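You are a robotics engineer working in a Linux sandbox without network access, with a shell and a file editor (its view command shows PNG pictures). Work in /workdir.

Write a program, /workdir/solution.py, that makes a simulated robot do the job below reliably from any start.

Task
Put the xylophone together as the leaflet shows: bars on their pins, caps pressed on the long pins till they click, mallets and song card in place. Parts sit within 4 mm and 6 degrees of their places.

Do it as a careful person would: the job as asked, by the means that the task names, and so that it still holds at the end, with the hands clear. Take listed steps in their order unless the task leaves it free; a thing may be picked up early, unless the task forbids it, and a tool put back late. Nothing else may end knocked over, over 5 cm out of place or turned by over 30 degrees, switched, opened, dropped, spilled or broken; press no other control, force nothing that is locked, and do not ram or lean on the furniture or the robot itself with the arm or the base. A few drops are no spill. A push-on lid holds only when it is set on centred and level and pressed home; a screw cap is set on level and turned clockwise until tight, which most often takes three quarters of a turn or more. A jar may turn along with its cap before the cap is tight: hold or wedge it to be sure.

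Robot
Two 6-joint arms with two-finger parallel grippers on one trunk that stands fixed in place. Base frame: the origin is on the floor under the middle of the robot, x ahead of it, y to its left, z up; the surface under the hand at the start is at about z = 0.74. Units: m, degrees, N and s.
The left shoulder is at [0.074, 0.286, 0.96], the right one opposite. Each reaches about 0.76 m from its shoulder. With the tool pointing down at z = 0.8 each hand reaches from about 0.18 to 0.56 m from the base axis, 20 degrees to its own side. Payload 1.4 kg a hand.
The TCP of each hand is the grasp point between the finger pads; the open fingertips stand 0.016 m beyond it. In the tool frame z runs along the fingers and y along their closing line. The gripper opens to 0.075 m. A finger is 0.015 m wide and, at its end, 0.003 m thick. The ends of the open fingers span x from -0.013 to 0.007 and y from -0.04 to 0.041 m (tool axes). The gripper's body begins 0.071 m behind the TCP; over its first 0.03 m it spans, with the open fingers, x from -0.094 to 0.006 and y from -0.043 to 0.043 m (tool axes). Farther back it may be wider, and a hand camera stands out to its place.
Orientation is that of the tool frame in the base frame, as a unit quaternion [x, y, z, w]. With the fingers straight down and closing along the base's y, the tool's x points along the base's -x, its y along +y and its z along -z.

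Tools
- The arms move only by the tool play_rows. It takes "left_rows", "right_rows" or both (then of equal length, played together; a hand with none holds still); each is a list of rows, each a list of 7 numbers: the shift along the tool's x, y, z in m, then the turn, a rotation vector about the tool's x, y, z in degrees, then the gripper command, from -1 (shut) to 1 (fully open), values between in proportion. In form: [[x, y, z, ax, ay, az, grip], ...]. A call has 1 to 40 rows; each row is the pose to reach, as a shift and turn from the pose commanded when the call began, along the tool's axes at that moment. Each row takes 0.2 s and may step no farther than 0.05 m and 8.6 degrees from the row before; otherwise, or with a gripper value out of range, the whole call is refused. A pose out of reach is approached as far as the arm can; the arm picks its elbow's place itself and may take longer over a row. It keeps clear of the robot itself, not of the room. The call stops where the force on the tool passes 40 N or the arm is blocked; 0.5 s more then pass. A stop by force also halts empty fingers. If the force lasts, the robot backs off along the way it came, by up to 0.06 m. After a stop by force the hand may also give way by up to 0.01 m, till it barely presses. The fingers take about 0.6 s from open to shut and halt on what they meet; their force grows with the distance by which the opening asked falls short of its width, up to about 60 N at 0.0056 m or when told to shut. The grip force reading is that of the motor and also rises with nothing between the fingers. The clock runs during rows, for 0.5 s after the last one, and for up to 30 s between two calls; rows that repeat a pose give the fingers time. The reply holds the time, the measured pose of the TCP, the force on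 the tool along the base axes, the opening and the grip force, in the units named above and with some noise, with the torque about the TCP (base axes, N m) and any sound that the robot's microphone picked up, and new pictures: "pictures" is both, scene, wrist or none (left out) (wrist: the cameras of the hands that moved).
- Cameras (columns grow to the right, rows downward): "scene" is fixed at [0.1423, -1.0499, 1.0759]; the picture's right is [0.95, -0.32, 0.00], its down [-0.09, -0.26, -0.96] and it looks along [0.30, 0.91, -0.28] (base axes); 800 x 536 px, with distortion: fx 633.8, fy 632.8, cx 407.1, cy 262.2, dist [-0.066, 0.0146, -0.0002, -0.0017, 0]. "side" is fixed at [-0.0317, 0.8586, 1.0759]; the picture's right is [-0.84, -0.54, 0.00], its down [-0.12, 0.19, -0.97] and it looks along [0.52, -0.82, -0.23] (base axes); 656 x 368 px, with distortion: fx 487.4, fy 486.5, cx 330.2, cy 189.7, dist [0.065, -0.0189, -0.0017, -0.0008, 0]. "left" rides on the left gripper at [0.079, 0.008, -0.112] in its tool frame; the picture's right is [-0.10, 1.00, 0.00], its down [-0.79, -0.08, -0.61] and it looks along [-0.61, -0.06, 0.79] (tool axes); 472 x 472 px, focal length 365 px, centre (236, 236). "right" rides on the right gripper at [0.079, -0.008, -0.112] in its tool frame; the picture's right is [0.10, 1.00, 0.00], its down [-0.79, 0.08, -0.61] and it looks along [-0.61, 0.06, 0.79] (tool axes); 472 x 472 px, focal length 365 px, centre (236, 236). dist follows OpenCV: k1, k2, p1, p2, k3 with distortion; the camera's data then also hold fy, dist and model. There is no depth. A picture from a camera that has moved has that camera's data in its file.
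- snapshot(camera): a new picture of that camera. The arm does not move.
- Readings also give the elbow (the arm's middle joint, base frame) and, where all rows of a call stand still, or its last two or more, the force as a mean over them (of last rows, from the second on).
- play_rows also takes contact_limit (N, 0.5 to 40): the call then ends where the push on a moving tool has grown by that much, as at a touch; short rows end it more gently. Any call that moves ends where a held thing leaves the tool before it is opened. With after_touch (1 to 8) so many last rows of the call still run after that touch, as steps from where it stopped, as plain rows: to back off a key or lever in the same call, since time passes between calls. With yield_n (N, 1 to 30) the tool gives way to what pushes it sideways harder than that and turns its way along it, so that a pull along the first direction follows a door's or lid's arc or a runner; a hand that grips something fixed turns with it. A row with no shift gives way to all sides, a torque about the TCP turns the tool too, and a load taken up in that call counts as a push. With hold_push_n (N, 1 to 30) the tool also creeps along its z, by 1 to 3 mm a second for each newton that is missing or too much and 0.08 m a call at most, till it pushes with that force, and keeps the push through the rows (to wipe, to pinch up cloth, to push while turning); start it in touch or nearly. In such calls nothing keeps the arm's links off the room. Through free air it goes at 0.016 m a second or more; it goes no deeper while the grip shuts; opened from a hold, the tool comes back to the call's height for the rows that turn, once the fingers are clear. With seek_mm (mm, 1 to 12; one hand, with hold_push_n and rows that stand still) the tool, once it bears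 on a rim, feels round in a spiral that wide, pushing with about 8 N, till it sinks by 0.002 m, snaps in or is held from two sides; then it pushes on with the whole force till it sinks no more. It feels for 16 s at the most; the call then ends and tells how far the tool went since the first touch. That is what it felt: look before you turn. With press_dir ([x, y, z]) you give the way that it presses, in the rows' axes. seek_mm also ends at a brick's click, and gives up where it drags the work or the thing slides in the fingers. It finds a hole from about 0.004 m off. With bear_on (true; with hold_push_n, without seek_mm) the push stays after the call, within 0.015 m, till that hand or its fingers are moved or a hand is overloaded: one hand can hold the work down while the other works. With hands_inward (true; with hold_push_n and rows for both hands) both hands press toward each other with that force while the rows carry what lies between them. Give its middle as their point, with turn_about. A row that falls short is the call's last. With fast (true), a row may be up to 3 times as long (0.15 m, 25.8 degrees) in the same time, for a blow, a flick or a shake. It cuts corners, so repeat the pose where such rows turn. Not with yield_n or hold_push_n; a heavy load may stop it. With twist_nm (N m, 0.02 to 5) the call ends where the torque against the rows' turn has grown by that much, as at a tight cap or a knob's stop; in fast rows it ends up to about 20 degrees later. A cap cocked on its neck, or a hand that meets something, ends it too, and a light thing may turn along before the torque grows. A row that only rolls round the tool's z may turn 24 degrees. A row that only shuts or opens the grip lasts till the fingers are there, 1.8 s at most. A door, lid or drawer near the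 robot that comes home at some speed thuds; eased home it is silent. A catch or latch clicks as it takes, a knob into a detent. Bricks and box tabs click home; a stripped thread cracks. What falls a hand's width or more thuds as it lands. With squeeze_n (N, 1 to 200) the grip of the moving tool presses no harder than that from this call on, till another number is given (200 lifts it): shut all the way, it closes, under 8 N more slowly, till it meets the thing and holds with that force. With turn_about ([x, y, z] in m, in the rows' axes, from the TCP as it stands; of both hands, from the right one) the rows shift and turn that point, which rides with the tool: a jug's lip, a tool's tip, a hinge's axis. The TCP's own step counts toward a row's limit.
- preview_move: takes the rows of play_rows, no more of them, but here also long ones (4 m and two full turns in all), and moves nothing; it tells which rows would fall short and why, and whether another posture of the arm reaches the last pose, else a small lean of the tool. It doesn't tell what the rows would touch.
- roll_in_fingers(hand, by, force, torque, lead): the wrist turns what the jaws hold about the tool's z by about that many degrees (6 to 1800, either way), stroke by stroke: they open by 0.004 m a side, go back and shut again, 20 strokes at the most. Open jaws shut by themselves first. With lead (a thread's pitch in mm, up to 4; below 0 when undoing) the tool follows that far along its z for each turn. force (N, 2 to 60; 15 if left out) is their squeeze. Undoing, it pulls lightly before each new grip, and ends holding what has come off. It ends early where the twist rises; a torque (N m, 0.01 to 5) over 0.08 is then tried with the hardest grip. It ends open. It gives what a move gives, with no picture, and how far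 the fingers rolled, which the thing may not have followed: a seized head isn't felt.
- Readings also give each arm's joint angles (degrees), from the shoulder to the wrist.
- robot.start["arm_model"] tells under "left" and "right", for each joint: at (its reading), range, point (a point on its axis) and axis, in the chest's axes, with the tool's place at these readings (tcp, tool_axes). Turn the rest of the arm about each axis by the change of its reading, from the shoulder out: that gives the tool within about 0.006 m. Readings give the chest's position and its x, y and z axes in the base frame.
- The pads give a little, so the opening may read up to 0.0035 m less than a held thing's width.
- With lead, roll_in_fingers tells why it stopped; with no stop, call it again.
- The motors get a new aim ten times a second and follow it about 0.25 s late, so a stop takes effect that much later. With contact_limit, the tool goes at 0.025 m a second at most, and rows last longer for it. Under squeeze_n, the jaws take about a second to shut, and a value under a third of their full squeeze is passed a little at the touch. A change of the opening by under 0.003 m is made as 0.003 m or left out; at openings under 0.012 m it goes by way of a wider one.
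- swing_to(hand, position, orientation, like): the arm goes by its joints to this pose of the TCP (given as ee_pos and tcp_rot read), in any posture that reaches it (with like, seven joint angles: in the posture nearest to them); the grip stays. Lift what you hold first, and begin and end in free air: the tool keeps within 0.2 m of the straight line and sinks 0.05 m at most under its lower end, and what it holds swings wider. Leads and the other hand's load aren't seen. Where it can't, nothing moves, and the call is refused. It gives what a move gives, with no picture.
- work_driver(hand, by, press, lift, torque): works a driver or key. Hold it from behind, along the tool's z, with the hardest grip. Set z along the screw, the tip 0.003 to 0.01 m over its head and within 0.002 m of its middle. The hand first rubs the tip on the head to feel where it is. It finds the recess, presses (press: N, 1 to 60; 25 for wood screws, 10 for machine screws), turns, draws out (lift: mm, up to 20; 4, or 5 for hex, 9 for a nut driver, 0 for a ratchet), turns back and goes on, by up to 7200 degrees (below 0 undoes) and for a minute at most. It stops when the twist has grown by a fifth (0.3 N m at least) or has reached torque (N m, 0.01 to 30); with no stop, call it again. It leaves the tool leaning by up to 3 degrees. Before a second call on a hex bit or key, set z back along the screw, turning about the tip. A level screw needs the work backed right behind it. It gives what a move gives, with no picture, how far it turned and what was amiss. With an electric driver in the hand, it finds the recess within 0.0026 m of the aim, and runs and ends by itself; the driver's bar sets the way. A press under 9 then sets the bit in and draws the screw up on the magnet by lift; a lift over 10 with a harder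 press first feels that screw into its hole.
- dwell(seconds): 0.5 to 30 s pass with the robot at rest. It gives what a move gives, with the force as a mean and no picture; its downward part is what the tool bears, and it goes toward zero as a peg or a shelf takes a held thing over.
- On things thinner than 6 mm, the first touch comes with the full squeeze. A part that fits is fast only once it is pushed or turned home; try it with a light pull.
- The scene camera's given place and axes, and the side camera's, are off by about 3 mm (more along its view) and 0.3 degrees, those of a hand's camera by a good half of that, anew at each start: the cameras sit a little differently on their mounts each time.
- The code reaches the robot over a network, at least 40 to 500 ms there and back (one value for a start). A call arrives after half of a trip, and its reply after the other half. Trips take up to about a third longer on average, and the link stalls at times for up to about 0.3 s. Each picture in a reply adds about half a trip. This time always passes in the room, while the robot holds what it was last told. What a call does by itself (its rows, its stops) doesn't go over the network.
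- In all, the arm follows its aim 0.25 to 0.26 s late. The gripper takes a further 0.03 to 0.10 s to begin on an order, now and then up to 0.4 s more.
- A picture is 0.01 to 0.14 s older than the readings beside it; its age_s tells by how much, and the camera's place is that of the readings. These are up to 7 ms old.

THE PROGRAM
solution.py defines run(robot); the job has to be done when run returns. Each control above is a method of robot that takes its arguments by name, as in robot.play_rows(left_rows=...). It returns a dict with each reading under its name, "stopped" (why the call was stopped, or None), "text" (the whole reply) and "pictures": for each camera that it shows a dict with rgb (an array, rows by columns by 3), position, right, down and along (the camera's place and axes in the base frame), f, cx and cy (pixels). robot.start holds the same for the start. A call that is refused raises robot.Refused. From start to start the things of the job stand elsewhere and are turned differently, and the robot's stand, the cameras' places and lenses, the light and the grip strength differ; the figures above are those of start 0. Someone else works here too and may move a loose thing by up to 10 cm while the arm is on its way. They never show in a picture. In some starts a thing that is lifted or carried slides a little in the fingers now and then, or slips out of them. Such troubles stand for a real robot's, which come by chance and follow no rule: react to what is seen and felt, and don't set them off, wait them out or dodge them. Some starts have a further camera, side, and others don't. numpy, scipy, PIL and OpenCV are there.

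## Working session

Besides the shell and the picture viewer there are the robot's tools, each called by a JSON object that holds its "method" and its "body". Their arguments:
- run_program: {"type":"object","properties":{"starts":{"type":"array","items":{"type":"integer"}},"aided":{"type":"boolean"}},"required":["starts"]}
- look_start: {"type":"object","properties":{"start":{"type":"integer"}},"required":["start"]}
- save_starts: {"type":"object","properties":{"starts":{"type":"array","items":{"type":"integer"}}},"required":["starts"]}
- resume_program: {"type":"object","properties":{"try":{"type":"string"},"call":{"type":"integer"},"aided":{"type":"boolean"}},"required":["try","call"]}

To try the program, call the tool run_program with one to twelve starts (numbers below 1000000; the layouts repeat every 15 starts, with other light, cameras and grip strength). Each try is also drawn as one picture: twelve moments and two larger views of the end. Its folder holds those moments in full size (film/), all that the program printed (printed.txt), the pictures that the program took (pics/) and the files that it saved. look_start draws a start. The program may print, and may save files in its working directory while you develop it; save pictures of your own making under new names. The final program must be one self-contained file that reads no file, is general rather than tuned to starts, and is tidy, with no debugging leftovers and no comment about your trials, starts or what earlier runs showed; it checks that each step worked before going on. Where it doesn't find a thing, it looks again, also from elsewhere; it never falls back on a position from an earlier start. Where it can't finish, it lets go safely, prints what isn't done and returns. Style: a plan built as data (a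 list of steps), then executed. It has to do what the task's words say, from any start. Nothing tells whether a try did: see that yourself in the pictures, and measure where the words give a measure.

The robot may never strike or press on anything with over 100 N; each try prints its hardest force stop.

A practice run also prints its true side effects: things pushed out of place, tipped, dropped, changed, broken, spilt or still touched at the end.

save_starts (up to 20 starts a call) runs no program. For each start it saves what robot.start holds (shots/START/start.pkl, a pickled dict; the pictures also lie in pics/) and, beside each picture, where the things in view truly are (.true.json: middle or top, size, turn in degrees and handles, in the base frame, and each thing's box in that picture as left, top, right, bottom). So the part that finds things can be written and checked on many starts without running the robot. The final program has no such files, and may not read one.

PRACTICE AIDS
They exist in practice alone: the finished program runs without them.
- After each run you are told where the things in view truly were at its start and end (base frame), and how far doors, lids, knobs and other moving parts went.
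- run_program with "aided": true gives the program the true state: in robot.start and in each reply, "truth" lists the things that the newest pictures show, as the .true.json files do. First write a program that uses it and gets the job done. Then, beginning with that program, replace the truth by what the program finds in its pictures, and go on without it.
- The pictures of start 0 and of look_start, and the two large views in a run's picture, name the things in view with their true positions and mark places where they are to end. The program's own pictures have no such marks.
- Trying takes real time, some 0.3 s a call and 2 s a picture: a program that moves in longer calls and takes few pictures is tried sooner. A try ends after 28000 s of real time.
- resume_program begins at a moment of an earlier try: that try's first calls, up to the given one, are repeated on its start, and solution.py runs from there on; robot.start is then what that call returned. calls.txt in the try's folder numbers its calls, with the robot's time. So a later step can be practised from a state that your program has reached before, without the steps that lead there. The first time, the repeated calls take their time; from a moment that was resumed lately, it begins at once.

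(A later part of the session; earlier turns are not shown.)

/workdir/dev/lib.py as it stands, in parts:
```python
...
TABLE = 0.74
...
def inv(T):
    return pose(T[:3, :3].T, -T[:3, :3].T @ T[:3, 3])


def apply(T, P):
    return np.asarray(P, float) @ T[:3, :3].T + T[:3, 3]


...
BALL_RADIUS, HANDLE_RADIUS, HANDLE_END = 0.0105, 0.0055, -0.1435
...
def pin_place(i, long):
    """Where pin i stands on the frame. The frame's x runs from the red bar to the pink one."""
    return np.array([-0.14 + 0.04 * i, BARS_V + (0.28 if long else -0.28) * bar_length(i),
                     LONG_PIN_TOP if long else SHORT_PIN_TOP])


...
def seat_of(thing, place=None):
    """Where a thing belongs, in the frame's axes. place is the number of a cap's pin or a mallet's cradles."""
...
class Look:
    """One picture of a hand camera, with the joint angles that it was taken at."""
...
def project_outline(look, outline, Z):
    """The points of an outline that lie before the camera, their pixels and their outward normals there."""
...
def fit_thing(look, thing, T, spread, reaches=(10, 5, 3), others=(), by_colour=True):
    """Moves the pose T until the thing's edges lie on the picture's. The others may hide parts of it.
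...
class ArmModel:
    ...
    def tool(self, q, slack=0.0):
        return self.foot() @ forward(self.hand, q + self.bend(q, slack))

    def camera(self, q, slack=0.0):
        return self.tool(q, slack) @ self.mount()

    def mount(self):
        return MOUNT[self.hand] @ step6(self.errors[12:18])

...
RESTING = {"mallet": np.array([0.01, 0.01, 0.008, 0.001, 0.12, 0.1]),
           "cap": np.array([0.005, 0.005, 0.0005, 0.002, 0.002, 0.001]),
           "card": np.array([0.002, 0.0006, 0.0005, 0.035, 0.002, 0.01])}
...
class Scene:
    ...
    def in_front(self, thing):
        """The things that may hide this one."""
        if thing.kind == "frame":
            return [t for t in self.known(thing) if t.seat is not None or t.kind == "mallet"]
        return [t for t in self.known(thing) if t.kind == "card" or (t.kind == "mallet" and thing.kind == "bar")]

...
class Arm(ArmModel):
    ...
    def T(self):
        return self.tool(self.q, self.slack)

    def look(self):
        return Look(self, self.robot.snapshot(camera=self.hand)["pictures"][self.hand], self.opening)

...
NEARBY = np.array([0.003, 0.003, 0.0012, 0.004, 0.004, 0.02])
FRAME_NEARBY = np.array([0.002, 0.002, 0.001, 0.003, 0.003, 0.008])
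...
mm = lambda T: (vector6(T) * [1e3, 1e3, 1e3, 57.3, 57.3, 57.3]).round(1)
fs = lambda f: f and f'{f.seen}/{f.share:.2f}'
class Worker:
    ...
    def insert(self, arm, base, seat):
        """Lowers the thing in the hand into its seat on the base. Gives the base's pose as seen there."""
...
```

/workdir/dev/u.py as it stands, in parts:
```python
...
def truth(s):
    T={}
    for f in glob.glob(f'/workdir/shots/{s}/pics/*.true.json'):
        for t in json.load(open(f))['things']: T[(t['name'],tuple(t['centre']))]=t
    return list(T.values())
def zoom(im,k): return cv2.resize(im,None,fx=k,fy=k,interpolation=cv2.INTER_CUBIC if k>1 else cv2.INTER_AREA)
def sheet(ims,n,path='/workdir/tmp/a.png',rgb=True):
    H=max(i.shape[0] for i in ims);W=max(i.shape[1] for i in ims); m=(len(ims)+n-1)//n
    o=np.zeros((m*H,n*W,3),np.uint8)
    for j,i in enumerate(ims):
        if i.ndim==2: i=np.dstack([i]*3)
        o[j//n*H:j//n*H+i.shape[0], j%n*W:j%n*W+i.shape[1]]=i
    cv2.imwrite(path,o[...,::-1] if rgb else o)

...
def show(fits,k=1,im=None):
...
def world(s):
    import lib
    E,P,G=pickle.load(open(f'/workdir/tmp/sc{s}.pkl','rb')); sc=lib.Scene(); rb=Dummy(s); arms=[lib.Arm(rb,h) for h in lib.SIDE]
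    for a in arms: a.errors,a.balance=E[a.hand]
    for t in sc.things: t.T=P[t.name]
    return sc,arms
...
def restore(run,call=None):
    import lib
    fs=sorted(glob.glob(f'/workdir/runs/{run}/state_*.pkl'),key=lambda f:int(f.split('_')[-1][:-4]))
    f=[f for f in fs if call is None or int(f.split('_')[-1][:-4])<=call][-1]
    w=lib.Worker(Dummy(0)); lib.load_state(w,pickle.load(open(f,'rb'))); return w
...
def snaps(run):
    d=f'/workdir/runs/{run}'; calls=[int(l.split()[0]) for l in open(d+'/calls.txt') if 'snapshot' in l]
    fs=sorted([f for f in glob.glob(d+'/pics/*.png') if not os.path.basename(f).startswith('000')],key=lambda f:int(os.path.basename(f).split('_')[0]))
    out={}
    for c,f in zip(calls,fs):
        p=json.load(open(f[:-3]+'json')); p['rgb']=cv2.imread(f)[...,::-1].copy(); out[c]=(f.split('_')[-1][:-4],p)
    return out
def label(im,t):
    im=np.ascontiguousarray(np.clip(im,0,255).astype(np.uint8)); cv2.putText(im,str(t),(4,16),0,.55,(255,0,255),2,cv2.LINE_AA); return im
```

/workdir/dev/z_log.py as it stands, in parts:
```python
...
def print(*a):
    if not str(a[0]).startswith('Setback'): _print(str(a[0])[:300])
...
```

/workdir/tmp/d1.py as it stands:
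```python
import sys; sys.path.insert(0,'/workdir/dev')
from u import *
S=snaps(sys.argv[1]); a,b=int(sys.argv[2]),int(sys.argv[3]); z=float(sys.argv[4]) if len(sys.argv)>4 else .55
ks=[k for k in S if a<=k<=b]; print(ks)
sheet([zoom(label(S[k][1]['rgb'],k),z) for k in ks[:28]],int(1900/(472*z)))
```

View /workdir/tmp/a.png

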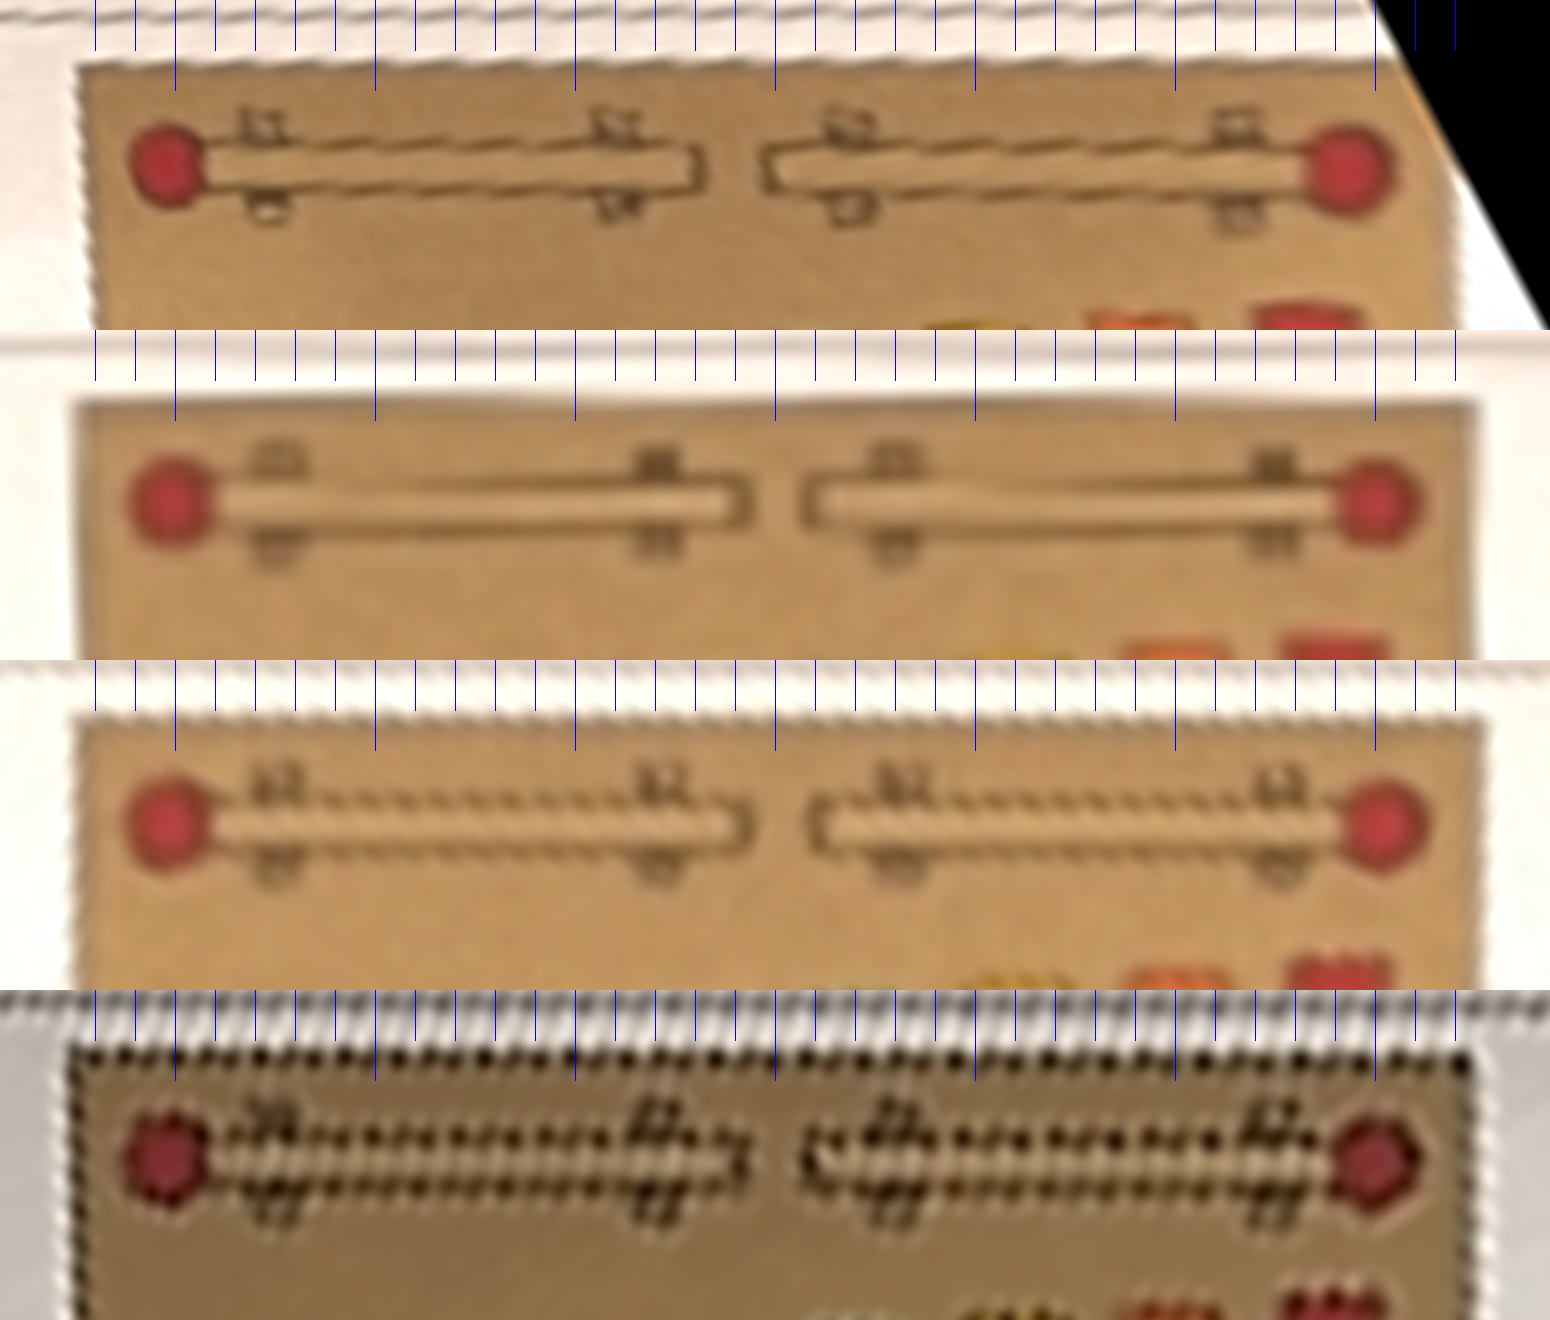

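```bash
cd /workdir; cat >> dev/u.py <<'E'
def overlay(look,thing,T,k,o=None,col=(0,255,255)):
    import lib
    o=zoom(np.clip(look.rgb,0,255).astype(np.uint8),k) if o is None else o
    for ol in thing.outlines+thing.details:
        _,uv,_=lib.project_outline(look,ol,lib.inv(look.camera)@T)
        for p in uv: cv2.circle(o,tuple(np.round(((p+.5)*k-.5)*16).astype(int).tolist()),10,col,-1,cv2.LINE_AA,4)
    return o
E
cat > tmp/d4.py <<'E'
import sys; sys.path.insert(0,'/workdir/dev')
from u import *; from lib import *
run='010_start41'; S=snaps(run); w=restore(run,595); A={a.hand:a for a in w.arms}; sc=w.scene
print([(t.name,t.T[:3,3]) for t in sc.caps if t.seat is not None])
ims=[]
for k in (636,651):
    h,p=S[k]; l=Look(A[h],p,.013); 
    f=fit_thing(l,sc.frame,sc.frame.T,FRAME_NEARBY,(10,5,3,2),sc.in_front(sc.frame)); print('  frame',fs(f),mm(inv(sc.frame.T)@f.T), 'pin',apply(f.T,pin_place(4,True)))
    o=overlay(l,sc.frame,f.T,4); o=show([f],4,o)
    ims.append(label(o[:4*200],k))
sheet(ims,1)
E
python tmp/d4.py
```

```text
[('cap 1', array([0.3357, 0.0984, 0.789 ])), ('cap 2', array([0.2156, 0.1029, 0.789 ])), ('cap 3', array([0.2556, 0.1014, 0.789 ])), ('cap 5', array([0.2956, 0.0999, 0.789 ]))]
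  frame 45/0.70 [-0.1 -1.4 -0.3 -0.  -0.1  0.4] pin [0.3752 0.0957 0.7977]
  frame 31/0.76 [ 0.3 -2.  -0.6 -0.1 -0.1  0.2] pin [0.3757 0.095  0.7974]
```

View /workdir/tmp/a.png

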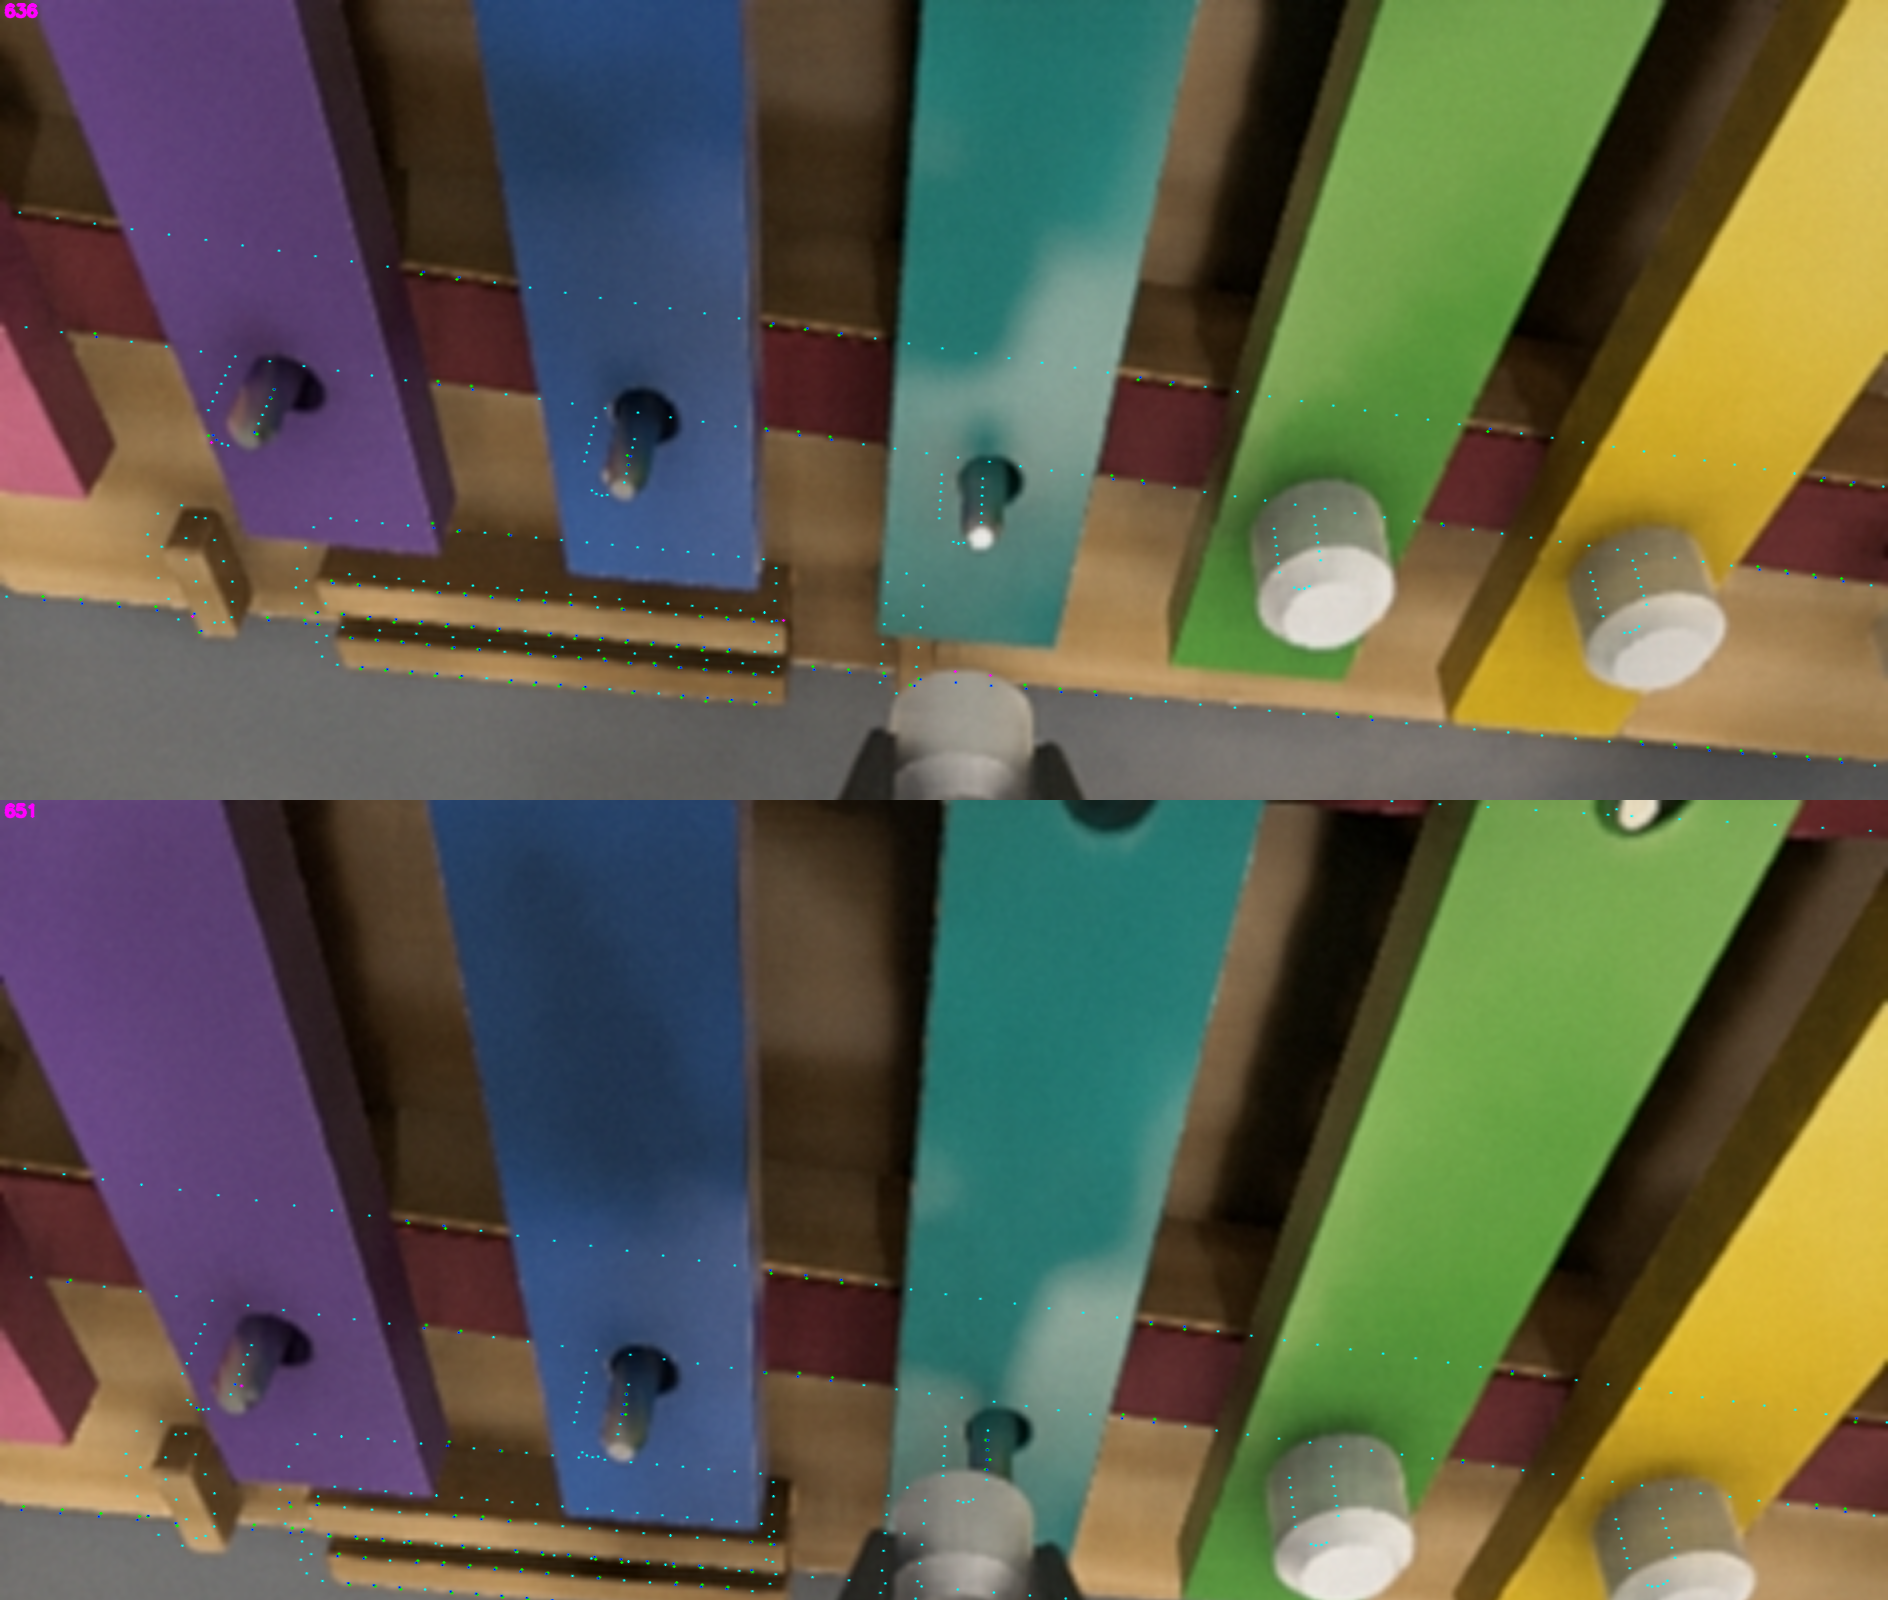

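```bash
cd /workdir; python tmp/d1.py 010_start41 708 860; tail -8 runs/010_start41/printed.txt | cut -c1-150;  sed -n 708,765p runs/010_start41/calls.txt | awk '{printf "%s:%.1f%s ", $1, $2-p, ($4=="snapshot"?"S":""); p=$2}'
```

```text
[710, 721, 733, 735, 738, 741, 747, 750, 752, 761, 763, 765, 768, 770, 777, 780, 788, 795, 799, 801, 810, 813, 818, 821, 823, 829, 832, 838, 841, 851]
  File "<frozen runpy>", line 203, in _run_module_as_main
  File "<frozen runpy>", line 88, in _run_code
  File "solution.py", line 1930, in run
    pickle.dump((R.log, NOTE), open('log.pkl', 'wb'))
    ~~~~~~~~~~~^^^^^^^^^^^^^^^^^^^^^^^^^^^^^^^^^^^^^^
_pickle.PicklingError: Can't pickle <class '<run_path>.Setback'>: import of module '<run_path>' failed
708:1272.2 709:1.0 710:0.1S 711:1.4 712:2.0 713:1.6 714:1.6 715:1.6 716:1.4 717:1.4 718:1.8 719:5.1 720:0.8 721:0.0S 722:1.7 723:2.0 724:1.5 725:1.6 726:1.6 727:1.6 728:1.6 729:1.4 730:1.4 731:1.8 732:2.8 733:0.0S 734:3.7 735:0.1S 736:5.2 737:2.5 738:0.1S 739:6.4 740:2.3 741:0.1S 742:1.7 743:1.8 744:1.6 745:1.5 746:1.4 747:0.1S 748:1.9 749:4.2 750:0.0S 751:1.9 752:0.1S 753:1.6 754:1.6 755:1.6 756:2.0 757:1.8 758:1.4 759:1.4 760:1.8 761:0.0S 762:3.5 763:0.1S 764:3.0 765:0.1S 
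```

View /workdir/tmp/a.png

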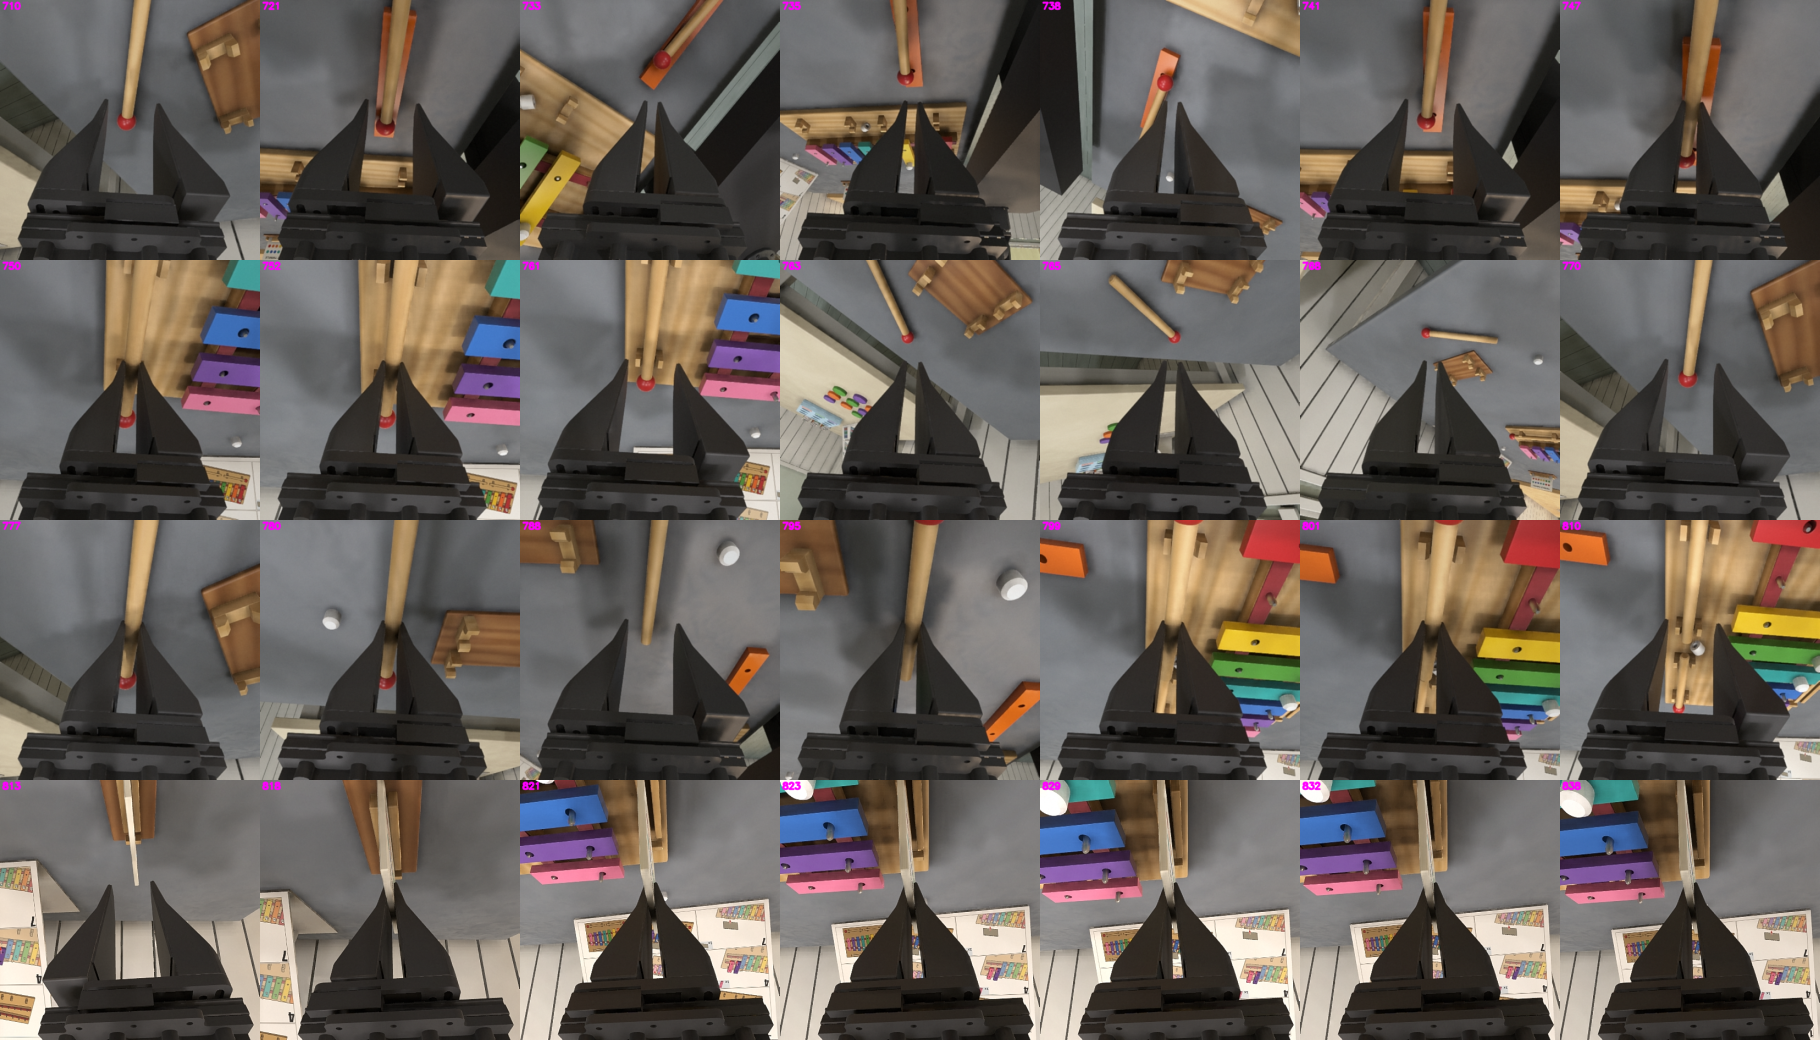

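```bash
cd /workdir; cat > tmp/d7.py <<'E'
import sys; sys.path.insert(0,'/workdir/dev')
from u import *; from lib import *
run='010_start41'; S=snaps(run)
w=restore(run,707); A={a.hand:a for a in w.arms}
for m in w.scene.mallets: print(m.name,m.T[:3,3],m.T[:3,0], apply(m.T,(HANDLE_END,0,0)))
m=w.scene.mallets[0]
for m in w.scene.mallets:
  for k in (710,763,765,768,770):
    h,p=S[k]; l=Look(A[h],p,.035 if k in(710,770) else .007); f=fit_thing(l,m,m.T,NEARBY if k in (710,770) else RESTING['mallet'],(14,7,4,3)); print(k,fs(f),f and (f.T[:3,3],apply(f.T,(HANDLE_END,0,0))))
for s in range(15):
    sc,_=world(s); print(s,[((m.T[2,3]-TABLE)*1e3).round(1).item() for m in sc.mallets],[((apply(m.T,(HANDLE_END,0,0))[2]-TABLE)*1e3).round(1).item() for m in sc.mallets],[(t['centre'][2],t['tilt']) for t in truth(s) if 'mallet' in t['name']][:2])
w=restore(run,810); A={a.hand:a for a in w.arms}; sc=w.scene; card=sc.card
ims=[]
h,p=S[813]; l=Look(A[h],p,.028); f=fit_thing(l,card,card.T,NEARBY,(14,7,4,3)); print(fs(f),mm(inv(card.T)@f.T)); T=f.T
ims.append(label(show([f],4,overlay(l,card,T,4))[:4*230,4*190:4*290],813)); hold=None
for k in (818,821,829,838,851):
    h,p=S[k]; l=Look(A[h],p,.003); tool=l.camera@inv(A[h].mount())
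    if hold is None: hold=inv(tool)@T; print(hold)
    o=overlay(l,card,tool@hold,4) if k<851 else zoom(np.uint8(np.clip(l.rgb,0,255)),4)
    if k>818:
        f=fit_thing(l,sc.frame,sc.frame.T,FRAME_NEARBY,(10,5,3,2),sc.in_front(sc.frame)); print(k,fs(f),mm(inv(f.T@seat_of(card))@tool@hold))
        overlay(l,sc.frame,f.T,4,o,(255,0,255))
    ims.append(label(o[:4*230,4*200:4*280],k))
sheet(ims,6)
E
python tmp/d7.py
```

```text
mallet 1 [ 0.2624 -0.1592  0.7505] [0.     0.9994 0.0349] [ 0.2624 -0.3026  0.7455]
mallet 2 [ 0.5062 -0.5237  0.7509] [ 0.8487 -0.5288  0.0014] [ 0.3844 -0.4478  0.7507]
710 None None
763 None None
765 None None
768 None None
770 None None
710 61/0.88 (array([ 0.5037, -0.5262,  0.7515]), array([ 0.383 , -0.4486,  0.7514]))
763 62/0.87 (array([ 0.5034, -0.5222,  0.7565]), array([ 0.3878, -0.4376,  0.7648]))
765 75/0.90 (array([ 0.5025, -0.5204,  0.7587]), array([ 0.3829, -0.4412,  0.7634]))
768 76/0.92 (array([ 0.5062, -0.5232,  0.7491]), array([ 0.3788, -0.4572,  0.7526]))
770 59/0.87 (array([ 0.5039, -0.5228,  0.7512]), array([ 0.3816, -0.4478,  0.7511]))
0 [11.0, 22.9] [20.9, 6.8] [(0.754, 6), (0.755, 4)]
1 [9.9, 6.5] [16.5, 9.5] [(0.754, 9), (0.751, 1)]
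2 [9.1, 10.9] [6.5, 5.5] [(0.748, 2), (0.748, 30)]
3 [10.9, 11.1] [20.9, 5.3] [(0.755, 152), (0.749, 120)]
4 [10.8, 10.3] [6.2, 18.9] [(0.748, 150), (0.754, 120)]
5 [10.8, 8.7] [5.1, 2.8] [(0.748, 30), (0.748, 2)]
6 [9.6, 10.2] [5.8, 4.6] [(0.748, 2), (0.748, 2)]
7 [21.6, 10.1] [5.1, 6.1] [(0.748, 60), (0.754, 6)]
8 [10.7, 22.4] [16.5, 4.6] [(0.754, 3), (0.754, 6)]
9 [17.3, 19.5] [16.9, 17.9] [(0.757, 0), (0.757, 0)]
10 [12.2, 10.0] [3.5, 24.0] [(0.757, 6), (0.748, 2)]
11 [17.2, 7.3] [16.7, 6.4] [(0.757, 0), (0.748, 2)]
12 [20.7, 9.4] [4.9, 4.0] [(0.748, 2), (0.753, 6)]
13 [8.6, 21.4] [21.0, 4.5] [(0.754, 6), (0.756, 24)]
14 [10.1, 11.4] [5.7, 6.0] [(0.748, 30), (0.748, 2)]
82/1.00 [ 1.1 -4.9  0.2 -0.4 -0.  -0.5]
[[-0.8723 -0.0062 -0.4889  0.0289]
 [ 0.0004  0.9999 -0.0133  0.0013]
 [ 0.489  -0.0118 -0.8722  0.0548]
 [ 0.      0.      0.      1.    ]]
821 25/0.89 [-0.7 -1.2 40.4 -0.5  0.4 -0.9]
829 23/0.82 [ 1.1 -1.2 13.5 -0.  -0.1 -0.1]
838 21/0.78 [ 0.  -3.  13.3  0.   0.3 -0.3]
851 25/0.86 [ 3.3 -1.1 54.7 -0.5  0.7  0.1]
```

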